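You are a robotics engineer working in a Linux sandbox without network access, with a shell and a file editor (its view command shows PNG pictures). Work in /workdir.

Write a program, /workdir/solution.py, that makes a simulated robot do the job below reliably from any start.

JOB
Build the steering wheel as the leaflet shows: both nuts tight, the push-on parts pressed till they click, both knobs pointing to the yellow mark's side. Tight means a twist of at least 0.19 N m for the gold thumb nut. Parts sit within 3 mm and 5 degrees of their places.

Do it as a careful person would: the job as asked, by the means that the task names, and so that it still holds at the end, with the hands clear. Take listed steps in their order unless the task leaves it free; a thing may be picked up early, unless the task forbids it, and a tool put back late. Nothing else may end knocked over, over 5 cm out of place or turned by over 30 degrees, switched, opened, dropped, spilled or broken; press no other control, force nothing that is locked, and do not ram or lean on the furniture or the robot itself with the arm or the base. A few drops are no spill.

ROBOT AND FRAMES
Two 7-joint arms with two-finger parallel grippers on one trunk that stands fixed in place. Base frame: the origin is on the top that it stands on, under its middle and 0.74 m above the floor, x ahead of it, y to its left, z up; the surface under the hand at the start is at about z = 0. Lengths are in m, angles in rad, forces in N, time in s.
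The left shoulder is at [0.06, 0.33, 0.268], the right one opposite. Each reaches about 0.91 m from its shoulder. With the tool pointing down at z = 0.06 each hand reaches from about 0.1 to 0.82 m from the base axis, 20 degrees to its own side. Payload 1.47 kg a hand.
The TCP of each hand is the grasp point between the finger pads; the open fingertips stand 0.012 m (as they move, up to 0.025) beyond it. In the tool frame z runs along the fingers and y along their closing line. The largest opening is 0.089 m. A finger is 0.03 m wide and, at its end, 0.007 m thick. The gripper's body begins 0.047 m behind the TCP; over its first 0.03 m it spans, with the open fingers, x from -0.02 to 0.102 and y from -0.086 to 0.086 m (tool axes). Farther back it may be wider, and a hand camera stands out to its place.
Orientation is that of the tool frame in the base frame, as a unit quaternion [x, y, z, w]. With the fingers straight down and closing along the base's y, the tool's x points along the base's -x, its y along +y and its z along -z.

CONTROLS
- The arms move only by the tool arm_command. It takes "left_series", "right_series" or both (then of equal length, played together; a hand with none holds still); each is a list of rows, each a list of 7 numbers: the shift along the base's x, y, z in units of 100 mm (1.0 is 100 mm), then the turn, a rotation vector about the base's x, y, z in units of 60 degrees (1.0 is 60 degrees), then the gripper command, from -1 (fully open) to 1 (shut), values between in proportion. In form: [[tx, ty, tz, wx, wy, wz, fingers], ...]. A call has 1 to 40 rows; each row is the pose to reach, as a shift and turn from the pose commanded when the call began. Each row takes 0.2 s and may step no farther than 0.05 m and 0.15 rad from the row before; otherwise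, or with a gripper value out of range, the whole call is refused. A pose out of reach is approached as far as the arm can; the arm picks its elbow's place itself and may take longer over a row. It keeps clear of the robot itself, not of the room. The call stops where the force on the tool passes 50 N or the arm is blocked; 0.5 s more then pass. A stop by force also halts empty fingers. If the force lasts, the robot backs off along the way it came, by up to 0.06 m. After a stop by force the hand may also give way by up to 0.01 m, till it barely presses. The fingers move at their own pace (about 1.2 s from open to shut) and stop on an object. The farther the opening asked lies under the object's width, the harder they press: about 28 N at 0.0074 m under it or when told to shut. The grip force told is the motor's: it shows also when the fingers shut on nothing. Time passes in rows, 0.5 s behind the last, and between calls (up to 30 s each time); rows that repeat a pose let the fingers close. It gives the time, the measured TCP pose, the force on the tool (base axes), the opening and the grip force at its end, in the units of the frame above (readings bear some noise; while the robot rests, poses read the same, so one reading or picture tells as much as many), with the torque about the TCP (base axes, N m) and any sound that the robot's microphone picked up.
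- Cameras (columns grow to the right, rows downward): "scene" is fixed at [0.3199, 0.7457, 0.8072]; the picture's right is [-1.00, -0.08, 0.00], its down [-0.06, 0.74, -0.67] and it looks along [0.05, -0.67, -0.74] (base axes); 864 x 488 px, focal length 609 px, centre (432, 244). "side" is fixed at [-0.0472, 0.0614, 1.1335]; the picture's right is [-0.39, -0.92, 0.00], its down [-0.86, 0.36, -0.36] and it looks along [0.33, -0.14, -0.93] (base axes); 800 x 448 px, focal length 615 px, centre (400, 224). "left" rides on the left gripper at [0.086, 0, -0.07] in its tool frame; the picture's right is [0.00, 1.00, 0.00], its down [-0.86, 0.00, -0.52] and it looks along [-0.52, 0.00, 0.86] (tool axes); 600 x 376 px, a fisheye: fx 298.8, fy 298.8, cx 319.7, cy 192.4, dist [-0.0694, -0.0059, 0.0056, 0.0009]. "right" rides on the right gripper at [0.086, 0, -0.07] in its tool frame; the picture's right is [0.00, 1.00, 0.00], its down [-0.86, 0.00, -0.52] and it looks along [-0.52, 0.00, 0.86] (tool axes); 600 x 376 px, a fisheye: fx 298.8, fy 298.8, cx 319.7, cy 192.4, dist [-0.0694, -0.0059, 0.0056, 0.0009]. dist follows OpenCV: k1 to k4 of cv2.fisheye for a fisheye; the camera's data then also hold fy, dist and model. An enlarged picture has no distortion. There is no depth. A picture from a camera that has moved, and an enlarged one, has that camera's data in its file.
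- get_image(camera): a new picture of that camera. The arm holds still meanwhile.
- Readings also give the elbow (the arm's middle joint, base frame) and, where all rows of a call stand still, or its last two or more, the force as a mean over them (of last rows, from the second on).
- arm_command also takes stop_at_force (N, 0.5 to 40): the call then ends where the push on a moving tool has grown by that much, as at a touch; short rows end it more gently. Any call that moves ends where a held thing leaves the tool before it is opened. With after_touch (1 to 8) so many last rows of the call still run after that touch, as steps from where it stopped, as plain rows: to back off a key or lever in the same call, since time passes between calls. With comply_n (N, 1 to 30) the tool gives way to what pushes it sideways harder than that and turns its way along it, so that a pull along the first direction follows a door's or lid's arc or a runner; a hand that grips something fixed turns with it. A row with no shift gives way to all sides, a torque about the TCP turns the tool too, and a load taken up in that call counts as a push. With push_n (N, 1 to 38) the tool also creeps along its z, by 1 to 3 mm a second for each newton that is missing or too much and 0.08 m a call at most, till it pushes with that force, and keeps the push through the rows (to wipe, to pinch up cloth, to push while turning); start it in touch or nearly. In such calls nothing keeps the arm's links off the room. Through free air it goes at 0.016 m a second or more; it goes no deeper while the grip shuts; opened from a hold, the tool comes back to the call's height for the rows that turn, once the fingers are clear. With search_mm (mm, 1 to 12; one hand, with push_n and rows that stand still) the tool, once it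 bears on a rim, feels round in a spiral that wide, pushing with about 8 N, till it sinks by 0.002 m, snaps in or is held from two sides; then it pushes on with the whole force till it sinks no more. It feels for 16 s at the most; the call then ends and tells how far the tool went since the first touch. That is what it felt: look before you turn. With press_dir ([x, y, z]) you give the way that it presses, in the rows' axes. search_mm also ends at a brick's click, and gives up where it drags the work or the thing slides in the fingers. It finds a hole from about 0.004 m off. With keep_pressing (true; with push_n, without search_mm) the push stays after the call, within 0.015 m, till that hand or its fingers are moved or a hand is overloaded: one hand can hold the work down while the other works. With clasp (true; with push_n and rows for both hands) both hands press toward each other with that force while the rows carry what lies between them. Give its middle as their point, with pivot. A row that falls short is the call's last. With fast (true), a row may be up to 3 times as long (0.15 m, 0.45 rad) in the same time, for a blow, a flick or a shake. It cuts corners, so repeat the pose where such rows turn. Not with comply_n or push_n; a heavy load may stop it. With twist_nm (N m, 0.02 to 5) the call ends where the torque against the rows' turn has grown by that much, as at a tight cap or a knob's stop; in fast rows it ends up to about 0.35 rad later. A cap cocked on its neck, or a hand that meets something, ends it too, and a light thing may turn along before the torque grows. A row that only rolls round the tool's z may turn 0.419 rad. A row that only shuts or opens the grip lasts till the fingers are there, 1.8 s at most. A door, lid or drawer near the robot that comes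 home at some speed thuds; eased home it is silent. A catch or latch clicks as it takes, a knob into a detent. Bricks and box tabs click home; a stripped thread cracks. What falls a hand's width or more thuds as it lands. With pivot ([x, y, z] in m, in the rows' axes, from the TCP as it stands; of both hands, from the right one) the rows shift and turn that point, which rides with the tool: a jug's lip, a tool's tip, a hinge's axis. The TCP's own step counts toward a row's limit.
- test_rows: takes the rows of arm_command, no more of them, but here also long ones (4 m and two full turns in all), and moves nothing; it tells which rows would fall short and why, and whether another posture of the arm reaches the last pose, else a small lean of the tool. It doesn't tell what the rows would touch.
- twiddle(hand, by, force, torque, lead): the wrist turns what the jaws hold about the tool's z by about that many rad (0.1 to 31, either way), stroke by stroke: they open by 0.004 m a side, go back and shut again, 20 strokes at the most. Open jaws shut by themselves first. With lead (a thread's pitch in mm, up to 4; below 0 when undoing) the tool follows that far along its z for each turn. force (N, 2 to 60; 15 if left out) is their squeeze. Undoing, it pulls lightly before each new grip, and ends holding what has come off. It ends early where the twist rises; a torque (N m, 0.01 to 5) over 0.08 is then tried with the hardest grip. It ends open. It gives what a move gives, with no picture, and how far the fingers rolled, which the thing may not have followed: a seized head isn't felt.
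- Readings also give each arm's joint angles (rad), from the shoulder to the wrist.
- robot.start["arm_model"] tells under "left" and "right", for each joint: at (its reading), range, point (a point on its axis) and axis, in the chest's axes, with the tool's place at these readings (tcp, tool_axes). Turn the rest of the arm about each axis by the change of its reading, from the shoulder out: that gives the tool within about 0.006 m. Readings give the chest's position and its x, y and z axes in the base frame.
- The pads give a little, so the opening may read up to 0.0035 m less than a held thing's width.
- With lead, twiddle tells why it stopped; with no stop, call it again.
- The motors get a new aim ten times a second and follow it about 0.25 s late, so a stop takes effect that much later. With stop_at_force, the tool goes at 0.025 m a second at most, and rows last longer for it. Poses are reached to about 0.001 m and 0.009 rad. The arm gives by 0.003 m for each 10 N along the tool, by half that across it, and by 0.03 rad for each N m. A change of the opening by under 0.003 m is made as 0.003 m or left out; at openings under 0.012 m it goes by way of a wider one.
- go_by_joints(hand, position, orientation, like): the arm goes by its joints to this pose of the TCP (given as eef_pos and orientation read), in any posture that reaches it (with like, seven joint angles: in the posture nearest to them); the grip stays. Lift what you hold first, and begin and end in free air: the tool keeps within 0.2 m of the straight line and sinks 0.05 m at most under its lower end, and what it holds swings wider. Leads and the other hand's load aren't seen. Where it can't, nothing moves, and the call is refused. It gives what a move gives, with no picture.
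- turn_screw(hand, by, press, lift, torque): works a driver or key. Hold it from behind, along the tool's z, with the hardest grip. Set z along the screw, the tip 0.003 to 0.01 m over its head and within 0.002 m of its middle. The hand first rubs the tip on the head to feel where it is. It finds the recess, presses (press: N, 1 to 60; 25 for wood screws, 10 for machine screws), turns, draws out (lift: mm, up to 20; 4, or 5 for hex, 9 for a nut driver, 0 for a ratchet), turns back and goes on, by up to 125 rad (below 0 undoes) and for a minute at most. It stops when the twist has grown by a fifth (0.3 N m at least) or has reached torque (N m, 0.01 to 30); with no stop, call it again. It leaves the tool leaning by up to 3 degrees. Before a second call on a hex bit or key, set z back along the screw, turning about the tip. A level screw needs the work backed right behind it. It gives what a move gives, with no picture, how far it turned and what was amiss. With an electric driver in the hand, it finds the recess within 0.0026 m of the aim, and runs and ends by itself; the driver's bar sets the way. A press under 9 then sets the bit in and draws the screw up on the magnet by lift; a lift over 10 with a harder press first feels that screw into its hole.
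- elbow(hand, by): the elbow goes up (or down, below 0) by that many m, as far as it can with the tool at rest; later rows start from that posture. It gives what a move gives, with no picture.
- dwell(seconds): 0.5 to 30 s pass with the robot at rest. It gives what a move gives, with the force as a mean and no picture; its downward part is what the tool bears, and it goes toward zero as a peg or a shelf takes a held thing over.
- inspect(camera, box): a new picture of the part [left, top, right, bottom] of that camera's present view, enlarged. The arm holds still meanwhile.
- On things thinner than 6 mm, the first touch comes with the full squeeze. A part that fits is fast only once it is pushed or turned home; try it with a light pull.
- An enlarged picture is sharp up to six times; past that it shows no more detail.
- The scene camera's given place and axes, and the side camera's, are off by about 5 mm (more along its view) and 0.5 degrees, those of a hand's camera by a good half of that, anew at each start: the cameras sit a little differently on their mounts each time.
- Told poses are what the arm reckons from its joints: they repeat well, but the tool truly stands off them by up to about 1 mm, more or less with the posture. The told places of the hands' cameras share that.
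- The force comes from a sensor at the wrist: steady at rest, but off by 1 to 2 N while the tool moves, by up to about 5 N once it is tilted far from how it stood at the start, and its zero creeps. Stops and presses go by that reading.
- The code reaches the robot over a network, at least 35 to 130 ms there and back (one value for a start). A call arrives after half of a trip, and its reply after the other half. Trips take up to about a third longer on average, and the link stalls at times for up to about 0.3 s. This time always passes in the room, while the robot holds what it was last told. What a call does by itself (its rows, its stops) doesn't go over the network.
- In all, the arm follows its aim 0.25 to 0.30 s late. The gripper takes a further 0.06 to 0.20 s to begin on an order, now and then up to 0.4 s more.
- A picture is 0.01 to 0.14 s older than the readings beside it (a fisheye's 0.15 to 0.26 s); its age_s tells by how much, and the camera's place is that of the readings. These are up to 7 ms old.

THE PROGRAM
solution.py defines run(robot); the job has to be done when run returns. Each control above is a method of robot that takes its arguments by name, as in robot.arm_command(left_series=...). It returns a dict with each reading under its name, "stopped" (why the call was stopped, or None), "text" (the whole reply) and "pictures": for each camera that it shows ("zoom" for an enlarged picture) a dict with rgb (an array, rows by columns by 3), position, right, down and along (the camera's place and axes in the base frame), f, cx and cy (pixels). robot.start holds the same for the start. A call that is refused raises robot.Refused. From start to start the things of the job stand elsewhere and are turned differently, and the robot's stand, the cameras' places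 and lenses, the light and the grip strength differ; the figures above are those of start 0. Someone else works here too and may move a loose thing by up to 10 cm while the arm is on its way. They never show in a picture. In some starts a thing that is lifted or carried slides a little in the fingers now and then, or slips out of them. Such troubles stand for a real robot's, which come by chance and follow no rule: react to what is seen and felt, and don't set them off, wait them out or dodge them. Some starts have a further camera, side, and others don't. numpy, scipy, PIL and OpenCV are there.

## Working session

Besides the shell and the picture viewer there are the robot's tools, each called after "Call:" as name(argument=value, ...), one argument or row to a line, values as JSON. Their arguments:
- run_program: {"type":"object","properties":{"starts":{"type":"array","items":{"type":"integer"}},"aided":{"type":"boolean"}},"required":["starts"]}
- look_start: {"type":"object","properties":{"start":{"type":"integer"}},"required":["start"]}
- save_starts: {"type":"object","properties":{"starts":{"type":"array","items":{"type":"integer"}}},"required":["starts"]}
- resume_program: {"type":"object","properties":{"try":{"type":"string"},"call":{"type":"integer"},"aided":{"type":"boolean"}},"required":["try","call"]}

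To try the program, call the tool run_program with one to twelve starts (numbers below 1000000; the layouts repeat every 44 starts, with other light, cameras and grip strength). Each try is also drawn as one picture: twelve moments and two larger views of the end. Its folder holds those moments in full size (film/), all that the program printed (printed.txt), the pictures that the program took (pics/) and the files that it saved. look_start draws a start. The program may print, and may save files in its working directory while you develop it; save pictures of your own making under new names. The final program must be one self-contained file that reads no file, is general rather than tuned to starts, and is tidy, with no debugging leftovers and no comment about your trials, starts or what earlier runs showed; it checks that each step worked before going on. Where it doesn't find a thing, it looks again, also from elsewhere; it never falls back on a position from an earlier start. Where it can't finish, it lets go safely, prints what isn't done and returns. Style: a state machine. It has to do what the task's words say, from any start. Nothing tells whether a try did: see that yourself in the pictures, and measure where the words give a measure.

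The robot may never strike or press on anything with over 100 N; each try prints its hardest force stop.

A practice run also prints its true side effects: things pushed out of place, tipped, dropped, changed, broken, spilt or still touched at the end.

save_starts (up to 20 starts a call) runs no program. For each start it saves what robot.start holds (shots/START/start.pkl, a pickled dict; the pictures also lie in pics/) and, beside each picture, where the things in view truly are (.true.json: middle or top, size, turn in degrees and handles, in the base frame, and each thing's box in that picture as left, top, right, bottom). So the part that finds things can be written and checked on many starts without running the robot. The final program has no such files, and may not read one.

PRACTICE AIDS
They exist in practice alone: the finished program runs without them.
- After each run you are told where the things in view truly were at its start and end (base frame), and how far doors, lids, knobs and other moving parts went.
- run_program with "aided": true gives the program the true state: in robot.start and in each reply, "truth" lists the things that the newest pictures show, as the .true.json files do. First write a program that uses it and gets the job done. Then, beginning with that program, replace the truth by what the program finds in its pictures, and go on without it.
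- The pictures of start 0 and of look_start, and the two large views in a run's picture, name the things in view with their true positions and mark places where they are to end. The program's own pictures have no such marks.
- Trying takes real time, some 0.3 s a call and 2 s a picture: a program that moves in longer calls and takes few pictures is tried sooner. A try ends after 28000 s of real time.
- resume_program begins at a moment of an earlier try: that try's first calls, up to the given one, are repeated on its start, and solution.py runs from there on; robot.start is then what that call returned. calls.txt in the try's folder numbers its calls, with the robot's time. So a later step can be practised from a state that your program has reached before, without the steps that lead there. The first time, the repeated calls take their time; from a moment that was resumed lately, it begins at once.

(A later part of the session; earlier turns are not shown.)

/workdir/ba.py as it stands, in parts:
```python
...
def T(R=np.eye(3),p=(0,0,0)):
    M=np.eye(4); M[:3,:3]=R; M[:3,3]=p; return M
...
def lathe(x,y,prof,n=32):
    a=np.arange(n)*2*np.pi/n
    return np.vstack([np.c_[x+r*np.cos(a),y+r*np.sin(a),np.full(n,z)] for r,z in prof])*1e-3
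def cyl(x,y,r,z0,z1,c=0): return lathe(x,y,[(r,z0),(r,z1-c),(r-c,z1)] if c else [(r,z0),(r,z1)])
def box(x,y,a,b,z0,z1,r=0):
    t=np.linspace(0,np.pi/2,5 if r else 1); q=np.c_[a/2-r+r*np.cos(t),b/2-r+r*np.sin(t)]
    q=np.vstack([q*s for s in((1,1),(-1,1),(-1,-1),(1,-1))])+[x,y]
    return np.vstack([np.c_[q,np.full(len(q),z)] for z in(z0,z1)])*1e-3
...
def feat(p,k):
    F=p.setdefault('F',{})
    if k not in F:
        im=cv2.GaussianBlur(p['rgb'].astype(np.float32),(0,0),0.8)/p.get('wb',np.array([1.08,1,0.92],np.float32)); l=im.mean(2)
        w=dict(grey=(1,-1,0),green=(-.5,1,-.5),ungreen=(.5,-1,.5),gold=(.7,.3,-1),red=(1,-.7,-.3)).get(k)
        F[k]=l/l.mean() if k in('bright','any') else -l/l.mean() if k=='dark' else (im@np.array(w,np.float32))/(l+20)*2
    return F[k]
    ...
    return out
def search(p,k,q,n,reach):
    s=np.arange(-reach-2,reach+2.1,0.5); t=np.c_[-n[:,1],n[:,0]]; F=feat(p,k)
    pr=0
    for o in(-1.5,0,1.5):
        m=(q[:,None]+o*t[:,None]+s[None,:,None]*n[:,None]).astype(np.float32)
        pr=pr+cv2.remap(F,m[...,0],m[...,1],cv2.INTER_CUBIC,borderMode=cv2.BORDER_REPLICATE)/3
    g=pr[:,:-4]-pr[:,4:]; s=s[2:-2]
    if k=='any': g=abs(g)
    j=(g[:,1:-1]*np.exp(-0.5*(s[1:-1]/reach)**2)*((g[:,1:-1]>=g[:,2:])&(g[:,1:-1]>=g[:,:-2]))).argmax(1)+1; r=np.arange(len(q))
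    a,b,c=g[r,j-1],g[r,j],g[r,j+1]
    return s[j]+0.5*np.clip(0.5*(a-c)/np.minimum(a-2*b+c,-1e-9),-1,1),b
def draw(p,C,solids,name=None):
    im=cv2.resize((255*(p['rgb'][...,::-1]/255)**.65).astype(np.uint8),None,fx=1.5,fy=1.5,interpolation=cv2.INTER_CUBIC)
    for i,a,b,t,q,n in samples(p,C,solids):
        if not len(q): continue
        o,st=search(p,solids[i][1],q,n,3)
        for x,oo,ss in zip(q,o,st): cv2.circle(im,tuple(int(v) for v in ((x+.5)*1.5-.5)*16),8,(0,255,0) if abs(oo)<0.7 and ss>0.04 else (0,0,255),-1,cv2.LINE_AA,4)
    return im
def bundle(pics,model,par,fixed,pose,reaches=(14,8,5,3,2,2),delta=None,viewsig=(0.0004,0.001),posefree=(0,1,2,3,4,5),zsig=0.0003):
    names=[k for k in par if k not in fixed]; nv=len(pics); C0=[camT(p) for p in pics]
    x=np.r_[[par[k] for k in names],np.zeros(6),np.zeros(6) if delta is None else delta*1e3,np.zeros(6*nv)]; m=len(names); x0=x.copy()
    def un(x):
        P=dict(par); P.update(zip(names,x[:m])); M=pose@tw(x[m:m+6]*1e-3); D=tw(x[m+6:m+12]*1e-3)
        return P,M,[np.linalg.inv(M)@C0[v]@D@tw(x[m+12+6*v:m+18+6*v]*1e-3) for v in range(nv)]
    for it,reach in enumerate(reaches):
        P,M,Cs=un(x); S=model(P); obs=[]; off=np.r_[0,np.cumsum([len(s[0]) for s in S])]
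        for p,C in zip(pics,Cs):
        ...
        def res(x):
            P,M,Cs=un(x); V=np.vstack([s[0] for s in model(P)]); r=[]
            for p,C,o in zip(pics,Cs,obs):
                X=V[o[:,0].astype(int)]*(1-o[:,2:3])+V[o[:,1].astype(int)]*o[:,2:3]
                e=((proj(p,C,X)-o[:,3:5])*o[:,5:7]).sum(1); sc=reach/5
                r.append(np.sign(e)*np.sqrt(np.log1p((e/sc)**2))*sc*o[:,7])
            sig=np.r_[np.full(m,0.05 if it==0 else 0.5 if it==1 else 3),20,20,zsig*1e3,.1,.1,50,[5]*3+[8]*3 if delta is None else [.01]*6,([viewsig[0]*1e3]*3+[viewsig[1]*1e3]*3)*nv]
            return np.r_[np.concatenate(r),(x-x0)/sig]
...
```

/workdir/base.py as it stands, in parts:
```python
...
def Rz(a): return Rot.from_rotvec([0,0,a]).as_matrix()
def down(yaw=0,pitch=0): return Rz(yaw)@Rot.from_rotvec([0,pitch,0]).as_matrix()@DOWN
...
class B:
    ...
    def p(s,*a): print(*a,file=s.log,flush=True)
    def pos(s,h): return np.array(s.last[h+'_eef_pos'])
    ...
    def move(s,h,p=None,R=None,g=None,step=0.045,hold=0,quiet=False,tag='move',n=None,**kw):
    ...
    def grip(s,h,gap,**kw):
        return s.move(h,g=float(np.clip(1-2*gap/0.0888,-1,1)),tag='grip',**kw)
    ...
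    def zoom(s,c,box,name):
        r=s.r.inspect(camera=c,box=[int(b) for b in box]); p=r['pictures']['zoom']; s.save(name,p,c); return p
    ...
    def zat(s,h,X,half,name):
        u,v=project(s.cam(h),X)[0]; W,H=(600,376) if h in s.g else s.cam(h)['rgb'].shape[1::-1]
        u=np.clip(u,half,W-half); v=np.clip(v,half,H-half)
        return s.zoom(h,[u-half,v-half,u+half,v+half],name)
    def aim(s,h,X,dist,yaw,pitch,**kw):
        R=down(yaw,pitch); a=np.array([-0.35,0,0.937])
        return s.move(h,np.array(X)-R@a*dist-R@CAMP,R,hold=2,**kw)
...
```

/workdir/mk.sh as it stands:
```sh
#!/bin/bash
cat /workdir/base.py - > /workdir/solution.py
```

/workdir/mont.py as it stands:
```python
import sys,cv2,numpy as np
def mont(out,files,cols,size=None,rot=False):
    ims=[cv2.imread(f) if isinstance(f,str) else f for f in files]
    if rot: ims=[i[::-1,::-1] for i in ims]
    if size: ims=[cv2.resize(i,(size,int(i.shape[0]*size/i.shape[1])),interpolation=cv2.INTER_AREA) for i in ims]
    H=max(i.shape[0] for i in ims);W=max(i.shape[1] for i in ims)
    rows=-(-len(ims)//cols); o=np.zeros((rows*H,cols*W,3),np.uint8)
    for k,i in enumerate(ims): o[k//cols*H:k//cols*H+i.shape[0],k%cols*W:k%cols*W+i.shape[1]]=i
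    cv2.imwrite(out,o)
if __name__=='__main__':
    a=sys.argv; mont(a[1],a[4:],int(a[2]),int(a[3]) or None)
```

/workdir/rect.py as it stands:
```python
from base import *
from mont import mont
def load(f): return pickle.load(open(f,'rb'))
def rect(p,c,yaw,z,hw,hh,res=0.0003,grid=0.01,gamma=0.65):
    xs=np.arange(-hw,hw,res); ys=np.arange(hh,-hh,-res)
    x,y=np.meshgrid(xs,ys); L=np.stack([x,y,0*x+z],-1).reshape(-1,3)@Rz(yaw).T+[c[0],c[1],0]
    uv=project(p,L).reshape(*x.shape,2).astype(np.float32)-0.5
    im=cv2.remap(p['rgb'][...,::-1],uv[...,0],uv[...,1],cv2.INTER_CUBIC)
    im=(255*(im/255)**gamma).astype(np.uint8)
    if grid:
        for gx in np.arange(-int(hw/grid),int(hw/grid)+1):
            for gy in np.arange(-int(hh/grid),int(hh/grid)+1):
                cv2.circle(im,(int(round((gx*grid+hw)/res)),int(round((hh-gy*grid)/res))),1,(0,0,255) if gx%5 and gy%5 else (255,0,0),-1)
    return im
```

View /workdir/v/a.png

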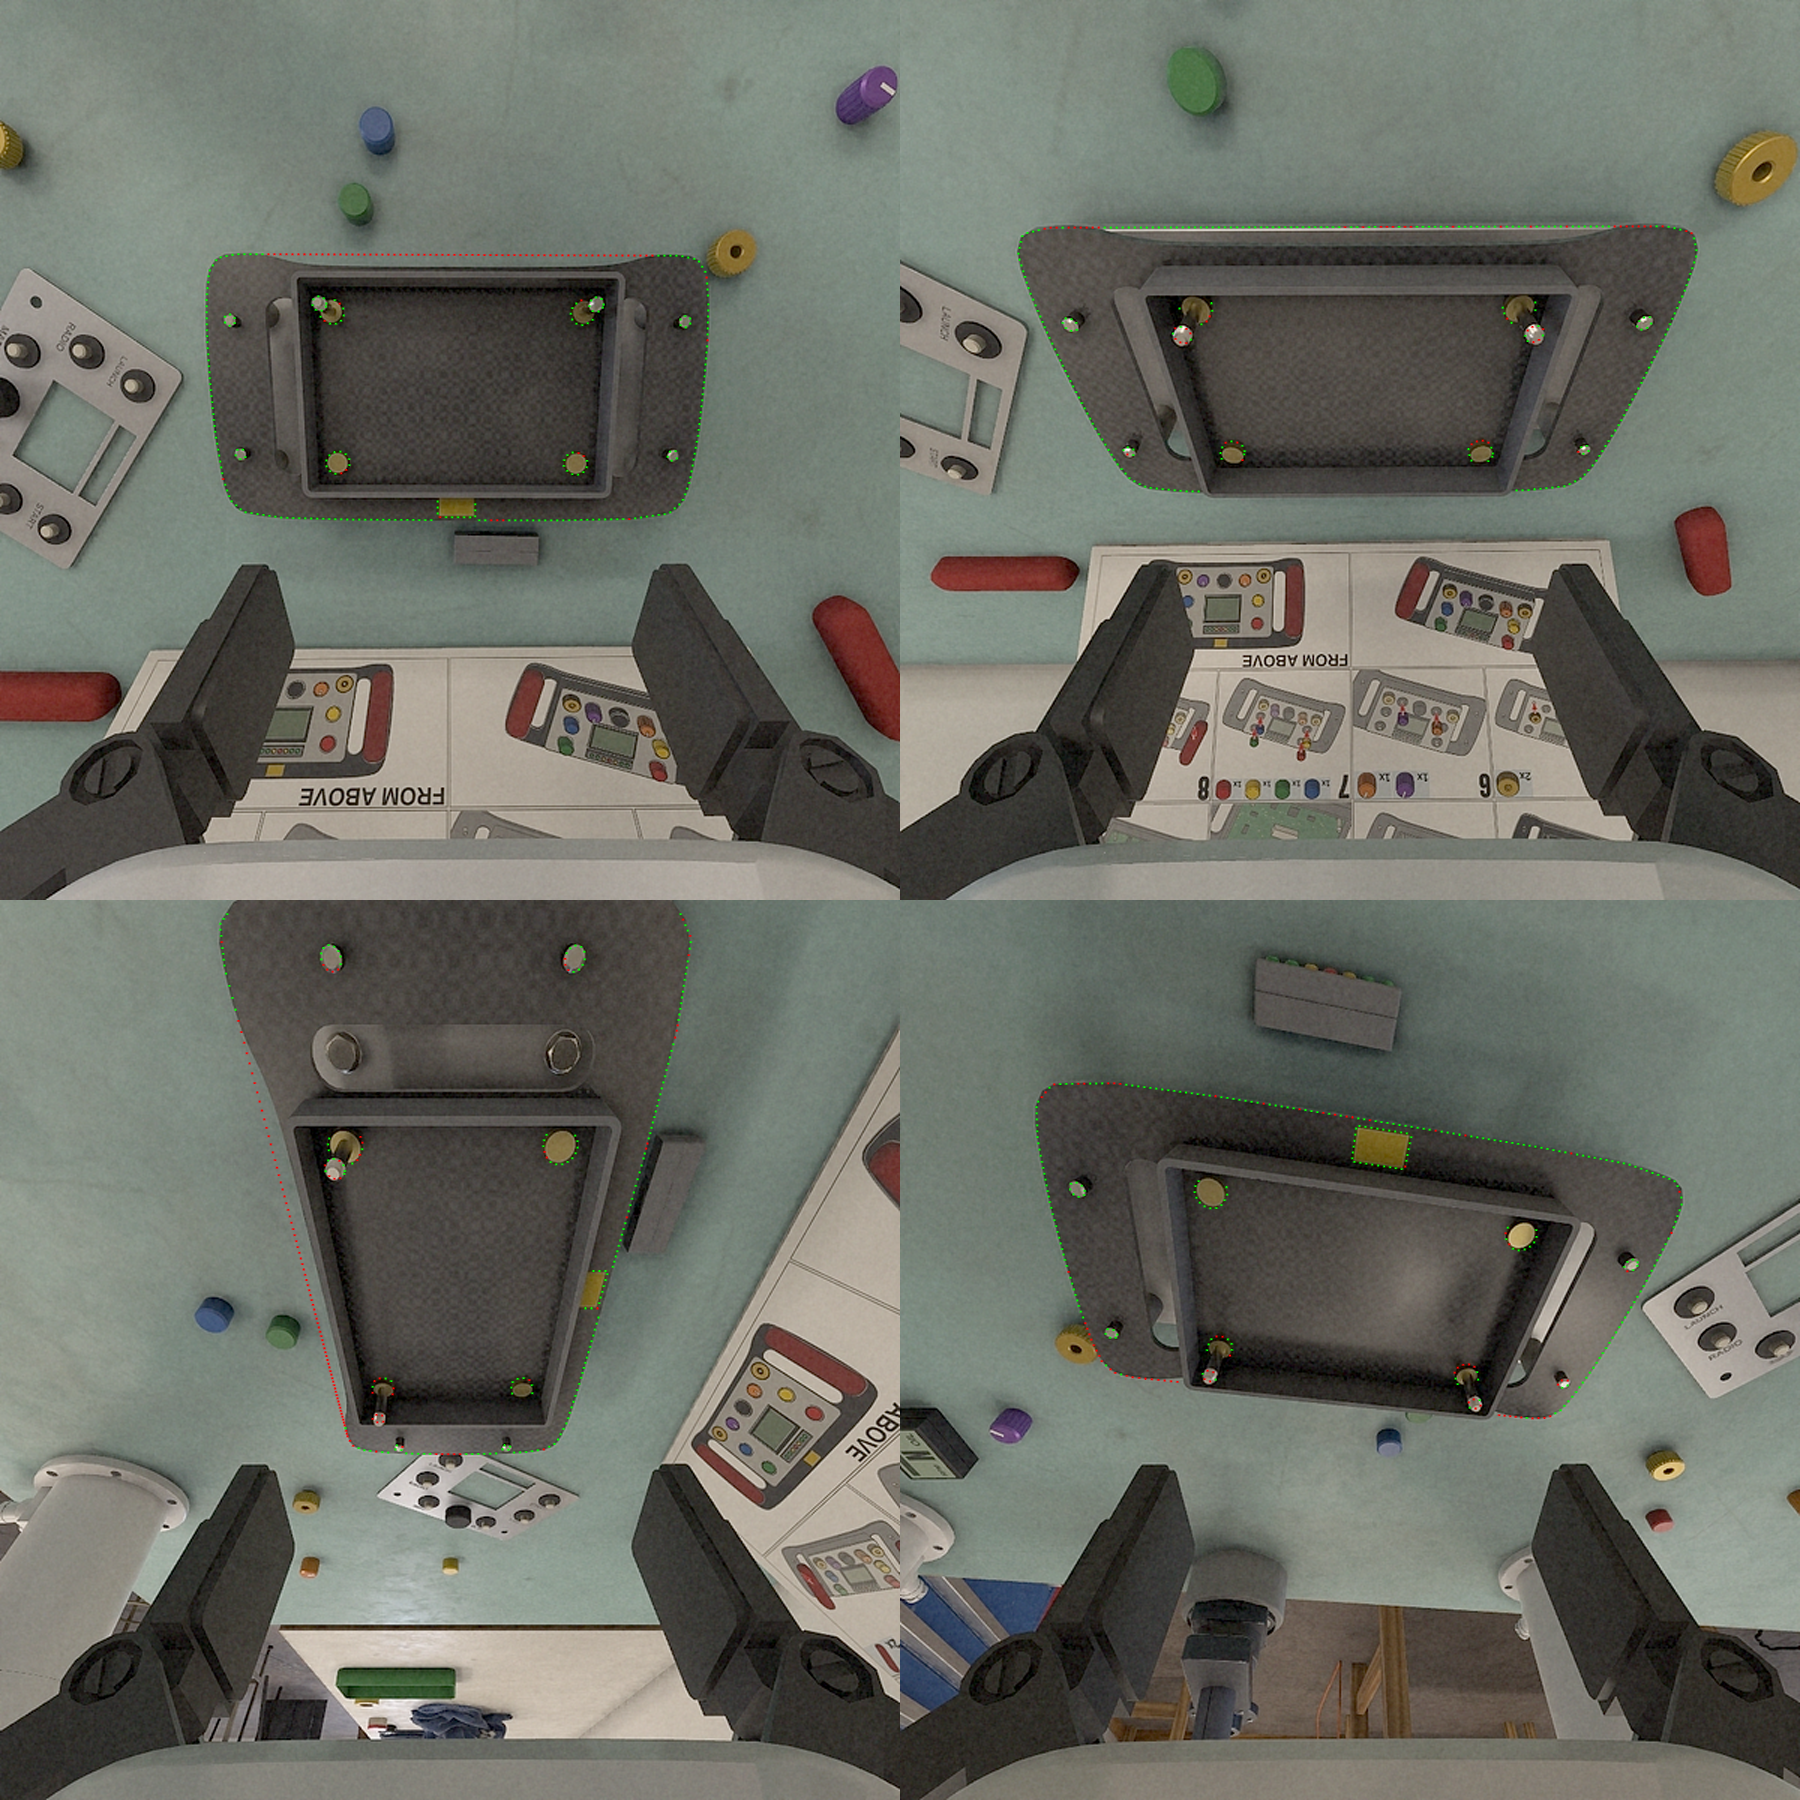

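```bash
cd /workdir; ./mk.sh <<'E'
def run(robot):
    b=B(robot)
    b.move('left',[0.3,0.35,0.3],quiet=True)
    h='right'
    b.move(h,[0.2,-0.03,0.12],down(),quiet=True)
    b.move(h,[0.2,-0.03,0.04],down(),quiet=True)
    for gap in(0.0888,0.07,0.055,0.04,0.03,0.02,0.01,0.0):
        b.grip(h,gap,quiet=True); b.move(h,hold=2,quiet=True); b.zoom(h,[220,160,420,360] if gap<0.045 else [160,56,480,376],f'fing{int(gap*1000)}')
        b.move(h,[0.2,-0.03,0.005],step=0.002,stop_at_force=3,tag='touch'); b.move(h,hold=3,tag='  rest')
        b.move(h,[0.2,-0.03,0.04],down(),quiet=True)
    b.move(h,[0.2,-0.03,0.13],quiet=True)
    for n,X,z in(('floor',(0.38,-0.07),0.055),('rim',(0.38,-0.07-0.079),0.075),('pin',(0.38-0.035,-0.07-0.117),0.06),('plate',(0.38,-0.07-0.117),0.055),('stud',(0.34,-0.136),0.085),('pad',(0.42-0.005,-0.136+0.002),0.06)):
        b.move(h,[*X,0.12],quiet=True); b.move(h,[*X,z+0.02],quiet=True); b.move(h,[*X,z],step=0.002,stop_at_force=3,tag=n); b.move(h,hold=3,tag='  rest'); b.move(h,[*X,0.12],down(),quiet=True)
    b.grip(h,0.0888,quiet=True)
    W=[0.38,-0.07,0.05]
    for i,(d,yaw,pitch) in enumerate([(0.2,0,0.36),(0.2,0,-0.3),(0.2,-1.57,-0.3),(0.2,-3.0,-0.2)]):
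        b.aim(h,W,d,yaw,pitch,quiet=True)
        for k,(x,y) in enumerate([(1,1),(1,-1),(-1,1),(-1,-1)]): b.zat(h,[0.38+x*0.04,-0.07+y*0.09,0.055],70,f'wc{i}{k}')
    b.move(h,[0.3,-0.3,0.2],down(),quiet=True)
    for n,h,X in (('nut','right',[0.24,-0.334,0.008]),('cap','right',[0.375,-0.485,0.007]),('knob','right',[0.209,-0.484,0.009]),('disp','left',[0.185,0.231,0.01]),('grip','left',[0.57,0.22,0.01])):
        if n=='disp': b.move('right',[0.35,-0.35,0.25],down(),quiet=True)
        s=1 if h=='left' else -1
        for i,(d,yaw,pitch) in enumerate([(0.18,0,0.3),(0.16,0,-0.6),(0.16,s*1.3,-0.6)]):
            if n in('disp','knob','nut') and i==1: yaw=s*0.6 if n!='disp' else 0.9
            b.aim(h,X,d,yaw,pitch,quiet=True); b.zat(h,X,{'disp':80,'grip':130}.get(n,50),f'{n}{i}')
        b.move(h,b.pos(h)+[0,0,0.1],down(),quiet=True)
E
```

```text
(no output)
```

Call:
run_program(
  starts=[0],
  aided=true,
)

```text
start 0: the program ran to its end; ended at 174 s after 140 calls; force stops 0; side effects: none; picture: runs/008_start0/film.png
truly, at the start (base frame, m): green circuit board middle [0.413, 0.314, 0.006], turned 72.0 degrees; aluminium face plate middle [0.402, -0.335, 0.008], turned -35.0 degrees; dash display middle [0.185, 0.231, 0.01], turned 9.0 degrees; shift light bar middle [0.482, -0.043, 0.006], turned 89.0 degrees; gold thumb nut middle [0.298, 0.093, 0.008], turned 76.0 degrees; gold thumb nut middle [0.24, -0.334, 0.008], turned 11.0 degrees; orange knob middle [0.209, -0.484, 0.009], turned -69.0 degrees; purple knob middle [0.215, 0.16, 0.009], turned -30.0 degrees; red button cap middle [0.164, -0.377, 0.007], turned 44.0 degrees; yellow button cap middle [0.375, -0.485, 0.007], turned 113.0 degrees; green button cap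 middle [0.271, -0.13, 0.007], turned 101.0 degrees; blue button cap middle [0.232, -0.116, 0.007], turned -101.0 degrees; red hand grip middle [0.57, 0.22, 0.01], turned 123.0 degrees; red hand grip middle [0.593, -0.371, 0.01], turned 0.0 degrees; carbon wheel plate middle [0.381, -0.07, 0.044], turned -90.0 degrees; leaflet middle [0.652, -0.074, 0.133], turned -89.0 degrees
truly, at the end (base frame, m): green circuit board middle [0.413, 0.314, 0.006], turned 72.0 degrees; aluminium face plate middle [0.402, -0.335, 0.008], turned -35.0 degrees; dash display middle [0.185, 0.231, 0.01], turned 9.0 degrees; shift light bar middle [0.482, -0.043, 0.006], turned 89.0 degrees; gold thumb nut middle [0.298, 0.093, 0.008], turned 76.0 degrees; gold thumb nut middle [0.24, -0.334, 0.008], turned 11.0 degrees; orange knob middle [0.209, -0.484, 0.009], turned -69.0 degrees; purple knob middle [0.215, 0.16, 0.009], turned -30.0 degrees; red button cap middle [0.164, -0.377, 0.007], turned 44.0 degrees; yellow button cap middle [0.375, -0.485, 0.007], turned 113.0 degrees; green button cap middle [0.271, -0.13, 0.007], turned 101.0 degrees; blue button cap middle [0.232, -0.116, 0.007], turned -101.0 degrees; red hand grip middle [0.57, 0.22, 0.01], turned 123.0 degrees; red hand grip middle [0.593, -0.371, 0.01], turned 0.0 degrees; leaflet middle [0.654, -0.075, 0.133], turned -90.0 degrees; carbon wheel plate middle [0.382, -0.07, 0.044], turned -90.0 degrees
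```

```bash
cd /workdir; D=$(ls -d runs/* | tail -1); cut -c1-260 $D/log.txt; cd $D; python3 /workdir/mont.py /workdir/v/a.png 5 380 nut?.png cap?.png knob?.png disp?.png grip?.png fing88.png fing55.png fing40.png fing20.png fing0.png
```

```text
touch t=13.0 r [0.2008, -0.0297, 0.0117] [-0.1  0.   0. ] e [0.8 0.3 6.7] F [0.0, 0.0, 0.7] M [-0.04, 0.02, 0.0] gap 0.0888 0.1 stopped in row 17 (right hand): the force on the tool changed by as much as was asked; the commanded pose now lies on the row's line
  rest t=15.2 r [0.1999, -0.03, 0.0116] [-0.1  0.   0. ] e [-0.9 -0.3 -0.1] F [0.3, 0.2, 0.1] M [-0.05, 0.0, 0.01] gap 0.0888 0.1 
touch t=21.7 r [0.1995, -0.0302, 0.0181] [ 0.1 -0.1  0.1] e [-0.5 -0.2 13.1] F [-0.2, 0.1, 1.2] M [-0.04, 0.01, -0.01] gap 0.0699 0.4 stopped in row 13 (right hand): the force on the tool changed by as much as was asked; the commanded pose now lies on the row'
  rest t=23.1 r [0.1995, -0.0302, 0.0182] [0.1 0.  0.1] e [0.  0.  0.1] F [-0.1, 0.1, 0.8] M [-0.02, 0.01, -0.01] gap 0.0699 0.5 
touch t=29.3 r [0.2, -0.0299, 0.0214] [ 0.2 -0.1  0.1] e [ 0.   0.1 16.4] F [-0.1, 0.1, 0.7] M [0.01, 0.03, -0.01] gap 0.0548 0.1 stopped in row 12 (right hand): the force on the tool changed by as much as was asked; the commanded pose now lies on the row's li
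  rest t=30.7 r [0.2, -0.03, 0.0215] [ 0.2 -0.1  0.1] e [ 0.  -0.1  0.1] F [0.1, 0.3, 0.4] M [-0.01, 0.03, 0.0] gap 0.0548 0.1 
touch t=36.7 r [0.1997, -0.0298, 0.0239] [-0.3  0.3  0.1] e [-0.3  0.2 18.9] F [0.0, -0.3, 0.9] M [0.03, 0.01, 0.01] gap 0.04 0.1 stopped in row 11 (right hand): the force on the tool changed by as much as was asked; the commanded pose now lies on the row's li
  rest t=38.1 r [0.1997, -0.0299, 0.0239] [-0.3  0.3  0.1] e [ 0.  -0.1  0. ] F [0.2, -0.4, 0.6] M [0.06, 0.02, 0.0] gap 0.04 0.0 
touch t=43.8 r [0.2003, -0.0299, 0.0243] [ 0.2 -0.1 -0.5] e [ 0.3  0.1 19.3] F [0.0, 0.2, 0.4] M [0.01, 0.02, 0.0] gap 0.03 0.2 stopped in row 10 (right hand): the force on the tool changed by as much as was asked; the commanded pose now lies on the row's line
  rest t=45.2 r [0.2003, -0.0302, 0.0243] [ 0.2 -0.1 -0.5] e [ 0.  -0.3  0. ] F [0.0, 0.3, 0.3] M [-0.03, 0.02, 0.01] gap 0.03 0.0 
touch t=51.2 r [0.1998, -0.0303, 0.0245] [-0.2 -0.1  0.1] e [-0.2 -0.3 19.5] F [-0.2, -0.2, 0.6] M [-0.01, 0.01, 0.01] gap 0.02 0.1 stopped in row 10 (right hand): the force on the tool changed by as much as was asked; the commanded pose now lies on the row's 
  rest t=52.6 r [0.1999, -0.0302, 0.0245] [-0.2 -0.1  0.1] e [0.1 0.1 0. ] F [0.0, 0.3, 0.3] M [-0.04, 0.04, 0.01] gap 0.02 0.0 
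touch t=58.5 r [0.1996, -0.0303, 0.0244] [ 0.3 -0.1  0.1] e [-0.4 -0.3 19.4] F [0.2, 0.2, 0.6] M [-0.01, 0.04, 0.01] gap 0.01 0.1 stopped in row 10 (right hand): the force on the tool changed by as much as was asked; the commanded pose now lies on the row's li
  rest t=59.9 r [0.1996, -0.0304, 0.0244] [ 0.3 -0.1  0.1] e [ 0.  -0.1  0. ] F [0.0, 0.3, 0.1] M [-0.02, 0.03, 0.0] gap 0.01 0.1 
touch t=65.8 r [0.2007, -0.0299, 0.0237] [-0.2  0.3  0.1] e [ 0.7  0.1 18.7] F [0.0, 0.1, 0.6] M [-0.03, 0.01, 0.0] gap 0.0 22.7 stopped in row 10 (right hand): the force on the tool changed by as much as was asked; the commanded pose now lies on the row's lin
  rest t=67.2 r [0.2007, -0.0298, 0.0238] [-0.2  0.3  0.1] e [0.  0.1 0.1] F [0.0, 0.0, 0.1] M [-0.01, 0.01, 0.01] gap 0.0 22.0 
floor t=74.8 r [0.3802, -0.0701, 0.0695] [ 0.  -0.2  0. ] e [ 0.2 -0.1 14.5] F [0.1, -0.1, 0.0] M [0.02, 0.03, 0.0] gap 0.0 22.8 stopped in row 5 (right hand): the force on the tool changed by as much as was asked; the commanded pose now lies on the row's line
  rest t=76.2 r [0.3803, -0.0701, 0.0695] [ 0.1 -0.2  0. ] e [0.1 0.  0. ] F [0.1, 0.0, 0.0] M [0.0, 0.02, 0.0] gap 0.0 22.5 
rim t=80.8 r [0.3797, -0.1487, 0.0899] [0.  0.1 0. ] e [-0.3  0.3 14.9] F [0.3, 0.0, 0.7] M [0.02, 0.02, 0.01] gap 0.0 22.8 stopped in row 5 (right hand): the force on the tool changed by as much as was asked; the commanded pose now lies on the row's line, as 
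  rest t=82.2 r [0.3797, -0.1487, 0.0899] [0.  0.2 0. ] e [0. 0. 0.] F [0.4, 0.0, 0.2] M [0.03, 0.05, 0.01] gap 0.0 22.2 
pin t=86.1 r [0.3448, -0.1864, 0.0779] [ 0.  -0.2  0. ] e [-0.2  0.6 17.9] F [0.1, 0.1, 0.2] M [-0.02, 0.02, 0.01] gap 0.0 22.7 stopped in row 3 (right hand): the force on the tool changed by as much as was asked; the commanded pose now lies on the row's line,
  rest t=87.5 r [0.3448, -0.1865, 0.078] [ 0.1 -0.2  0. ] e [ 0.  -0.1  0.1] F [0.2, 0.1, 0.2] M [-0.01, 0.05, 0.0] gap 0.0 22.2 
plate t=91.5 r [0.3799, -0.1876, 0.0699] [ 0.1  0.1 -0.1] e [-0.1 -0.6 14.9] F [-0.3, -0.1, 1.2] M [-0.03, 0.01, 0.0] gap 0.0 22.6 stopped in row 5 (right hand): the force on the tool changed by as much as was asked; the commanded pose now lies on the row's li
  rest t=92.9 r [0.3799, -0.1876, 0.0699] [0.2 0.1 0. ] e [0. 0. 0.] F [0.3, 0.2, 0.4] M [0.0, 0.05, 0.01] gap 0.0 22.6 
stud t=97.6 r [0.3404, -0.136, 0.099] [0. 0. 0.] e [ 0.4  0.  14. ] F [-0.2, -0.3, 0.6] M [0.04, 0.04, 0.01] gap 0.0 22.9 stopped in row 6 (right hand): the force on the tool changed by as much as was asked; the commanded pose now lies on the row's line, as fa
  rest t=99.0 r [0.3404, -0.136, 0.099] [0.1 0.  0. ] e [0. 0. 0.] F [0.2, -0.2, 0.3] M [0.05, 0.03, 0.01] gap 0.0 22.9 
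pad t=103.4 r [0.4144, -0.1342, 0.0736] [0. 0. 0.] e [-0.6 -0.2 13.6] F [0.0, -0.1, 0.0] M [0.02, 0.01, 0.01] gap 0.0 22.5 stopped in row 6 (right hand): the force on the tool changed by as much as was asked; the commanded pose now lies on the row's line, as f
  rest t=104.8 r [0.4144, -0.1342, 0.0735] [0. 0. 0.] e [ 0.   0.  -0.1] F [-0.1, -0.1, 0.9] M [-0.01, 0.02, 0.01] gap 0.0 22.2 
```

View /workdir/v/a.png

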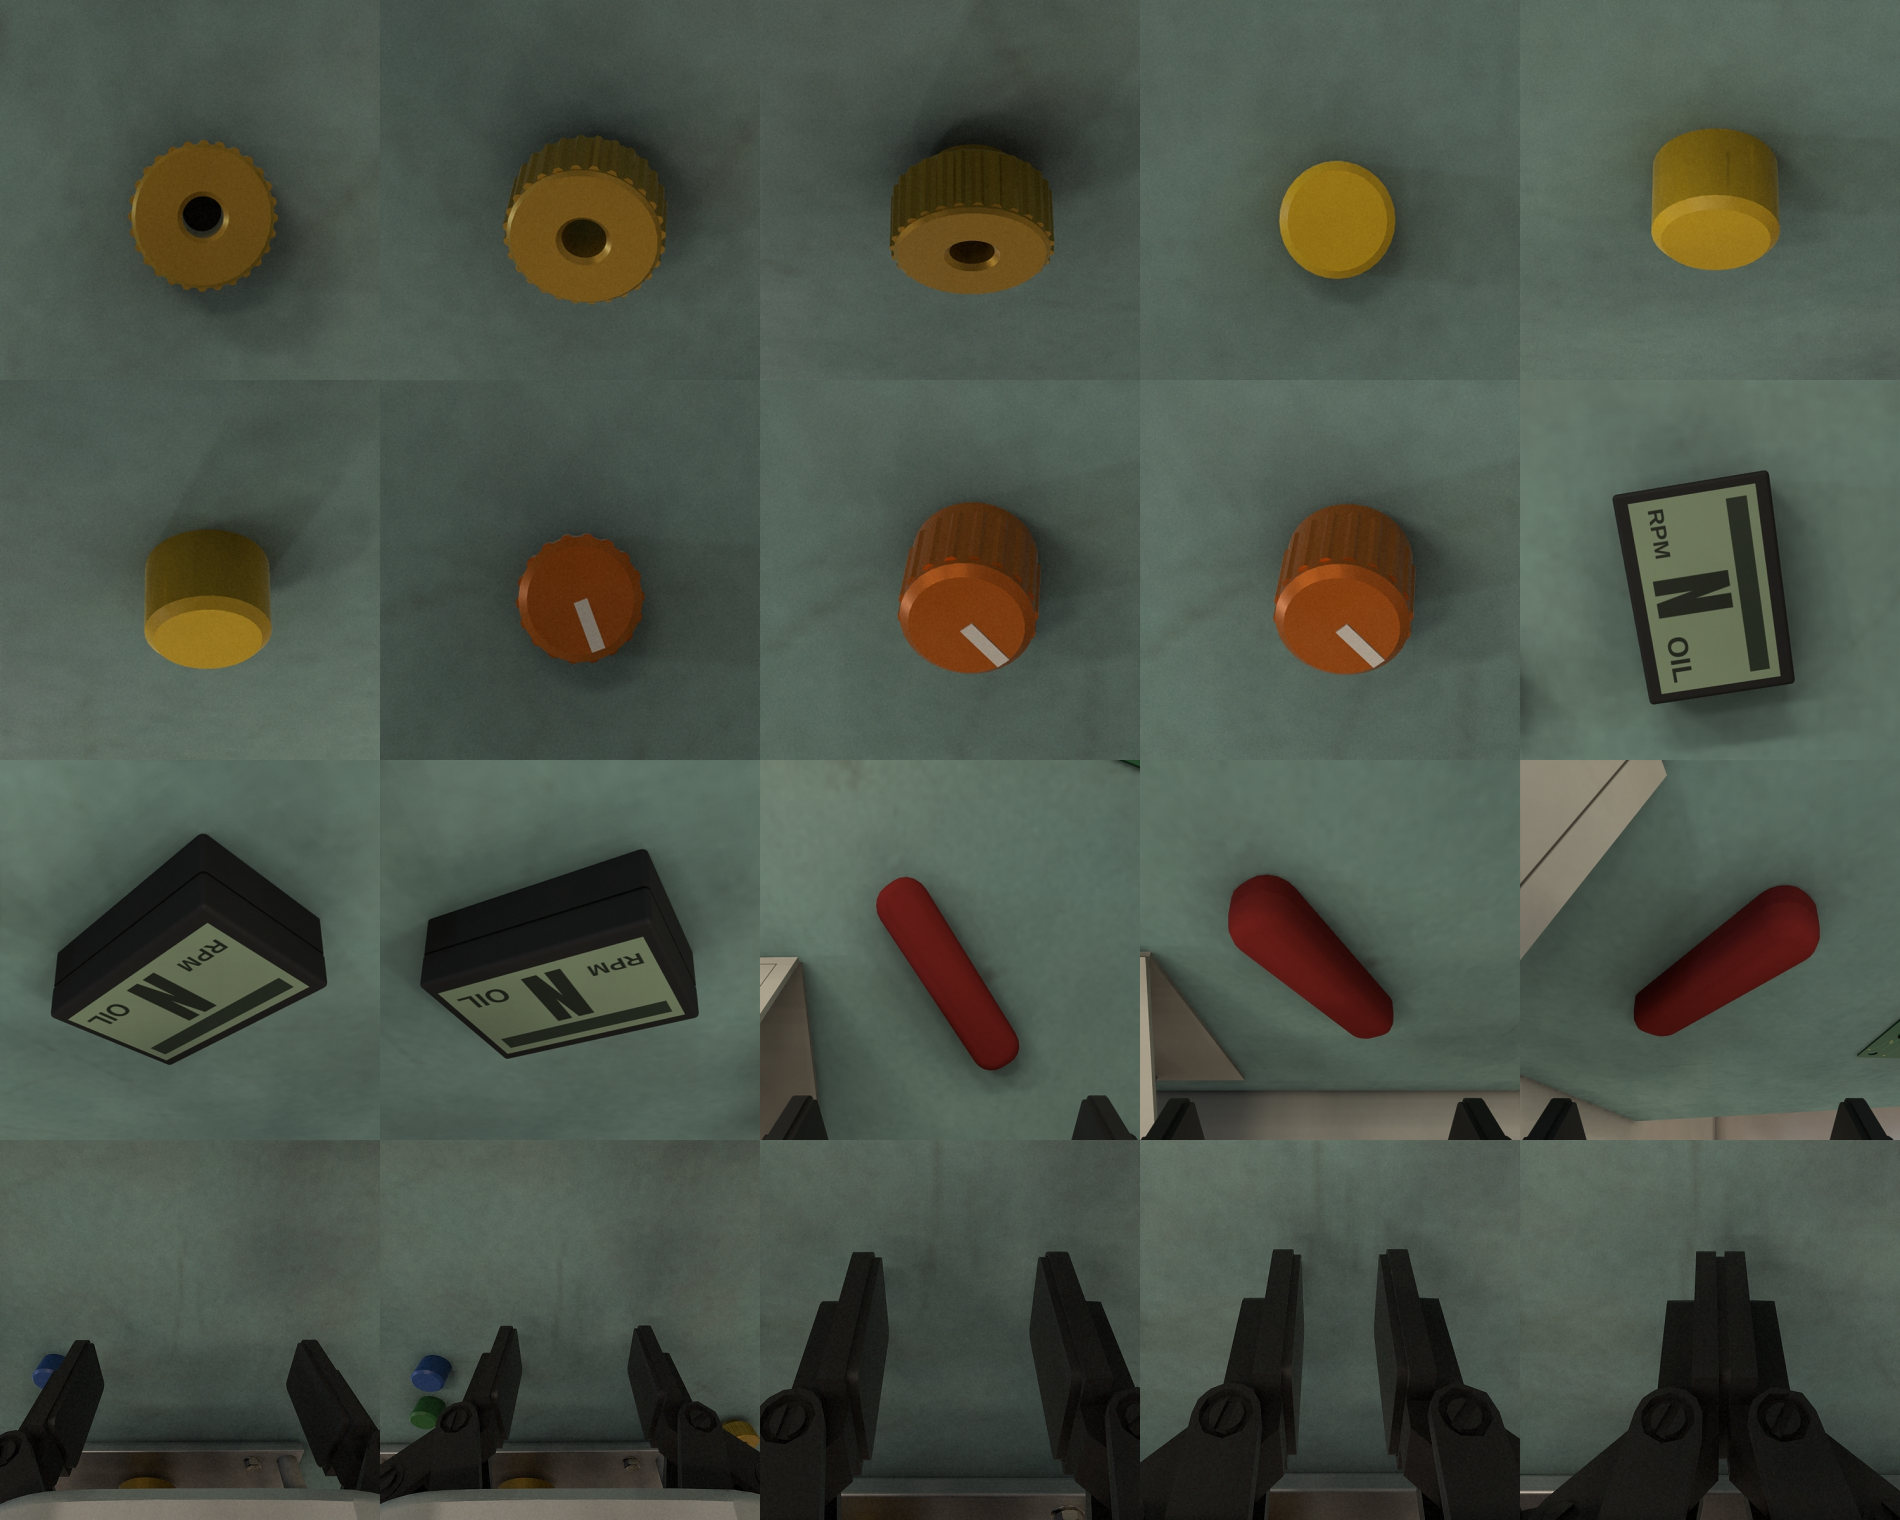

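```bash
cd /workdir; python3 - <<'E'
s=open('ba.py').read()
i=s.index('def search'); j=s.index('def draw')
s=s[:i]+'''def search(p,k,q,n,reach):
    s=np.arange(-reach-4,reach+4.1,0.5); t=np.c_[-n[:,1],n[:,0]]; F=feat(p,k)
    if 'im' not in p: p['im']=cv2.GaussianBlur(p['rgb'].astype(np.float32),(0,0),0.8)
    pr=0; col=0
    for o in(-1.5,0,1.5):
        m=(q[:,None]+o*t[:,None]+s[None,:,None]*n[:,None]).astype(np.float32)
        pr=pr+cv2.remap(F,m[...,0],m[...,1],cv2.INTER_CUBIC,borderMode=cv2.BORDER_REPLICATE)/3
        col=col+cv2.remap(p['im'],m[...,0],m[...,1],cv2.INTER_CUBIC,borderMode=cv2.BORDER_REPLICATE)/3
    g=pr[:,:-4]-pr[:,4:]; s=s[2:-2]; G=np.linalg.norm(col[:,:-4]-col[:,4:],axis=2)
    if k=='any': g=abs(g)
    j=(g[:,1:-1]*np.exp(-0.5*(s[1:-1]/reach)**2)*(abs(s[1:-1])<=reach)*((g[:,1:-1]>=g[:,2:])&(g[:,1:-1]>=g[:,:-2]))).argmax(1)+1; r=np.arange(len(q))
    st=g[r,j]; j=np.clip(j,4,len(s)-5)
    j2=j+np.stack([G[r,j+o] for o in range(-3,4)],1).argmax(1)-3
    a,b,c=G[r,j2-1],G[r,j2],G[r,j2+1]; ok=(b>=a)&(b>=c)
    return np.where(ok,s[j2]+0.5*np.clip(0.5*(a-c)/np.minimum(a-2*b+c,-1e-9),-1,1),s[j]),st*np.where(ok,1,0.5)
'''+s[j:]
s=s.replace("def bundle(pics,model,par,fixed,pose,","def bundle(pics,model,par,fixed,pose,yawsig=50,")
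s=s.replace("20,20,zsig*1e3,.1,.1,50,","20,20,zsig*1e3,.1,.1,yawsig,")
s=s.replace("np.full(m,0.05 if it==0 else 0.5 if it==1 else 3)","np.full(m,0.05 if it==0 else 0.5 if it==1 else 1.5)")
open('ba.py','w').write(s)
E
cat > m_small.py <<'E'
from ba import *
d='runs/008_start0/'
dr=pickle.load(open('delta_r.pkl','rb')); dl=pickle.load(open('delta_l.pkl','rb'))
O=lambda P:type('o',(),P)
out=[]
def go(n,model,par,fixed,pose,delta,**kw):
    print('==',n); pics=[load(d+f'{n}{i}.pkl') for i in range(3)]
    P,M,Cs,_=bundle(pics,model,par,fixed,pose,delta=delta,reaches=(30,20,12,8,5,3,2),viewsig=(0.0002,0.0005),**kw)
    out.extend(draw(pics[i],Cs[i],model(P))[150:750,150:750] for i in(1,2))
def cap(P): g=O(P); return [(lathe(0,0,[(g.r,0),(g.r,g.h1),(g.r2,g.h)],48),'gold')]
go('cap',cap,dict(r=9.5,h1=11.8,r2=8.3,h=13),[],T(p=[0.375,-0.485,0]),dr,yawsig=.1)
def nut(P): g=O(P); return [(cyl(0,0,g.r0,0,g.h0),'gold'),(lathe(0,0,[(g.r,g.h0),(g.r,g.h1),(g.r2,g.h)],48),'gold'),(cyl(0,0,g.rh,g.h-.8,g.h-.8),'dark')]
go('nut',nut,dict(r0=7,h0=5,r=11.2,h1=14,r2=10.3,h=15,rh=3.1),[],T(p=[0.24,-0.334,0]),dr,yawsig=.1)
def knob(P): g=O(P); return [(lathe(0,0,[(g.r0,0),(g.r,g.h1),(g.r2,g.h)],48),'red'),(box(0,g.y,g.w,g.l,g.h,g.h),'bright')]
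go('knob',knob,dict(r0=10,r=10,h1=16.5,r2=8.3,h=18,y=4.5,w=2,l=8),[],T(Rz(np.radians(-69)),[0.209,-0.484,0]),dr)
def disp(P): g=O(P); return [(box(0,0,g.L,g.W,0,g.h1,1),'dark'),(box(0,g.sy,g.sl,g.sw,g.h,g.h),'bright'),(box(0,g.by,g.bl,g.bw,g.h,g.h),'dark')]
go('disp',disp,dict(L=58,W=42,h1=19.5,h=20,sy=0,sl=52,sw=35,by=11.5,bl=46,bw=6),[],T(Rz(np.radians(9)),[0.185,0.231,0]),dl)
def grip(P):
    g=O(P); a=np.linspace(0,np.pi/2,7); V=[]
    for k,z in enumerate(ZS):
        r=P[f'r{k}']; q=np.c_[r*np.cos(a),g.c+P[f'e{k}']*np.sin(a)]
        V+=[np.c_[q*s,np.full(7,z)] for s in((1,1),(-1,1),(1,-1),(-1,-1))]
    return [(np.vstack(V)*1e-3,'red')]
ZS=(0,6,12,17,20); par=dict(c=45)
for k,(r,e) in enumerate([(12,11),(14.5,13),(13.5,12),(10,9),(4,4)]): par[f'r{k}']=r; par[f'e{k}']=e
go('grip',grip,par,[],T(Rz(np.radians(123)),[0.57,0.22,0]),dl)
mont('v/a.png',out,4,450)
print('== wheel')
def wheel(P):
    g=O(P)
    S=[(box(0,g.my,g.ml,g.mw,46.2,46.2),'gold')]
    S+=[(cyl(s*g.hx,y,g.hr,g.hz,g.hz),'bright') for s in(1,-1) for y in(g.hy,-g.hy2)]
    S+=[(cyl(s*g.px,y,g.pr,g.pz,g.pz),'bright') for s in(1,-1) for y in(g.py1,g.py2)]
    S+=[(box(0,0,g.il,g.iw,g.rz,g.rz,1),'any'),(box(0,0,g.rl,g.rw,g.rz,g.rz,3.5),'any')]
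    S[-2]=(S[-2][0],'dark'); S=[S[-1],S[-2]]+S[:-2]
    S+=[(cyl(s*g.hx,-g.hy2,3,g.hz,74),None) for s in(1,-1)]
    S+=[(cyl(s*g.hx,-g.hy2,g.sr,g.sz,g.sz),'any') for s in(1,-1)]
    return S
par=dict(my=65,ml=20,mw=12,hx=66,hy=40,hy2=40,hr=5.5,hz=50,px=117,py1=35,py2=-35,pr=2.6,pz=53.5,rl=160,rw=110,il=154,iw=104,rz=66,sz=74.5,sr=2.5)
pics=[load(d+f'wc{i}{k}.pkl') for i in range(4) for k in range(4)]
P,M,Cs,dl=bundle(pics,wheel,par,['hx','hy2','hz'],T(Rz(np.radians(-90)),[0.38,-0.07,0]),reaches=(18,12,8,5,3,2),zsig=0.001)
mont('v/b.png',[draw(pics[i],Cs[i],wheel(P)) for i in(0,2,4,6,9,14)],3,600)
E
time python3 m_small.py; python3 m_face.py; python3 - <<'E'
from mont import *
E
```

```text
== cap
rms 0.3757925625417729 533
r=9.48(0.01), h1=11.47(0.05), r2=8.06(0.12), h=12.90(0.09)
pose [ 376.16 -487.06   -1.33] [-0. -0.  0.] delta [-2.93 -1.57  0.55  3.17  2.07 -1.39]
view rms [0.15 0.48 0.08 0.49 0.16 0.05]
== nut
rms 0.4942602477045178 784
r0=8.08(0.40), h0=4.16(0.32), r=12.07(0.02), h1=12.40(0.32), r2=10.90(0.05), h=13.95(0.32), rh=3.34(0.01)
pose [ 241.18 -335.04   -0.42] [-0. -0. -0.] delta [-2.93 -1.57  0.55  3.17  2.07 -1.39]
view rms [0.26 0.13 0.07 0.11 0.27 0.05]
== knob
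rms 0.5021229881244035 744
r0=10.32(0.03), r=10.29(0.03), h1=14.96(0.06), r2=8.30(1.50), h=17.35(0.07), y=4.17(0.03), w=2.28(0.02), l=8.48(0.04)
pose [ 209.57 -484.65   -0.89] [ -0.     0.   -69.21] delta [-2.93 -1.57  0.55  3.17  2.07 -1.39]
view rms [0.38 0.39 0.08 0.42 0.38 0.06]
== disp
rms 0.20523443770300542 2064
L=58.18(0.08), W=42.10(0.06), h1=19.71(0.05), h=20.42(0.04), sy=-0.02(0.02), sl=52.44(0.07), sw=34.31(0.05), by=11.62(0.02), bl=47.22(0.09), bw=5.57(0.02)
pose [185.22 230.51   0.36] [ 0.   -0.    8.92] delta [ 1.07  0.07 -2.98 -1.98  0.78 -1.46]
view rms [0.04 0.15 0.07 0.55 0.1  0.5 ]
== grip
rms 0.3261493275107706 633
c=47.11(0.22), r0=14.43(0.11), e0=11.63(0.26), r1=14.73(0.08), e1=11.78(0.33), r2=14.19(0.08), e2=11.73(0.29), r3=13.08(0.17), e3=9.64(0.33), r4=5.20(1.43), e4=5.60(0.51)
pose [569.93 220.58   0.47] [ -0.    -0.   122.92] delta [ 1.07  0.07 -2.98 -1.98  0.78 -1.46]
view rms [0.07 0.06 0.12 0.17 0.27 0.22]
== wheel
rms 0.2976531075996808 4285
my=65.87(0.68), ml=20.29(0.35), mw=12.44(1.34), hy=41.12(0.08), hr=5.52(0.02), px=119.09(0.11), py1=35.39(0.09), py2=-35.02(0.09), pr=2.98(0.03), pz=51.01(0.10), rl=161.61(0.08), rw=106.97(0.27), il=155.83(0.08), iw=108.01(0.19), rz=65.88(0.06), sz=74.00(0.11), sr=1.97(0.07)
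pose [379.06 -69.79   1.37] [ -0.    -0.   -89.97] delta [-2.08  1.07 -3.2   2.36 -1.17  2.9 ]
view rms [0.52 0.61 0.28 0.92 0.66 0.31]
rms 0.17807145335384053 5394
W=111.98(0.05), t=0.51(0.17), rc=5.06(0.14), wy=12.02(0.04), wl=60.16(0.08), ww=43.99(0.08), sy=44.04(0.04), sl=58.06(0.17), sw=12.99(0.07), hx=66.06(0.05), hy=-39.97(0.06), hr=3.55(0.04), ax=58.05(0.03), ay=36.13(0.03), bx=58.06(0.03), by=0.10(0.03), kx=35.05(0.03), ky=-32.91(0.03), cr=10.49(0.02), cz=2.64(0.16), sr=4.00(0.03), kr=3.98(0.04), sz=9.89(0.84), kz=10.02(0.85), sc=2.37(0.84), oy=-32.89(0.04), orr=12.99(0.03), oz=14.08(0.98), oc=2.48(1.00)
pose [ 404.01 -336.47    0.29] [ -0.    -0.   -35.29] delta [-2.82 -1.42  0.01  3.24  1.21 -1.  ]
view rms [0.05 0.26 0.26 0.9  1.11 0.54]
rms 0.22816885053611421 3516
W=100.06(0.04), t=1.64(0.15), rc=3.04(0.16), hx=65.69(0.08), hy=-39.84(0.09), hr=3.23(0.06), cz=3.03(0.13), sy=44.15(0.04), sl=19.73(0.15), sw=4.72(0.10), sz=9.34(0.18), by=4.11(0.04), bl=35.83(0.11), bw=11.83(0.07), bz=11.24(0.14), x0=-54.01(0.07), y0=14.04(0.05), a0=12.14(0.12), b0=8.09(0.11), x1=54.01(0.05), y1=20.07(0.07), a1=6.15(0.10), b1=14.07(0.14), x2=52.02(0.08), y2=-7.92(0.06), a2=10.10(0.16), b2=5.07(0.12), x3=-28.02(0.08), y3=-28.01(0.05), a3=10.12(0.14), b3=6.20(0.10), x4=0.02(0.05), y4=-30.00(0.06), a4=14.17(0.10), b4=14.20(0.11), x5=30.01(0.06), y5=-32.04(0.07), a5=8.06(0.11), b5=12.17(0.13)
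pose [412.37 313.43   0.26] [ 0.   -0.   71.84] delta [ 1.1   0.4  -2.03  0.81  0.57 -1.29]
view rms [0.07 0.29 0.22 0.23 0.26 0.34]
real	0m35.005s
user	0m54.433s
sys	0m0.384s
```

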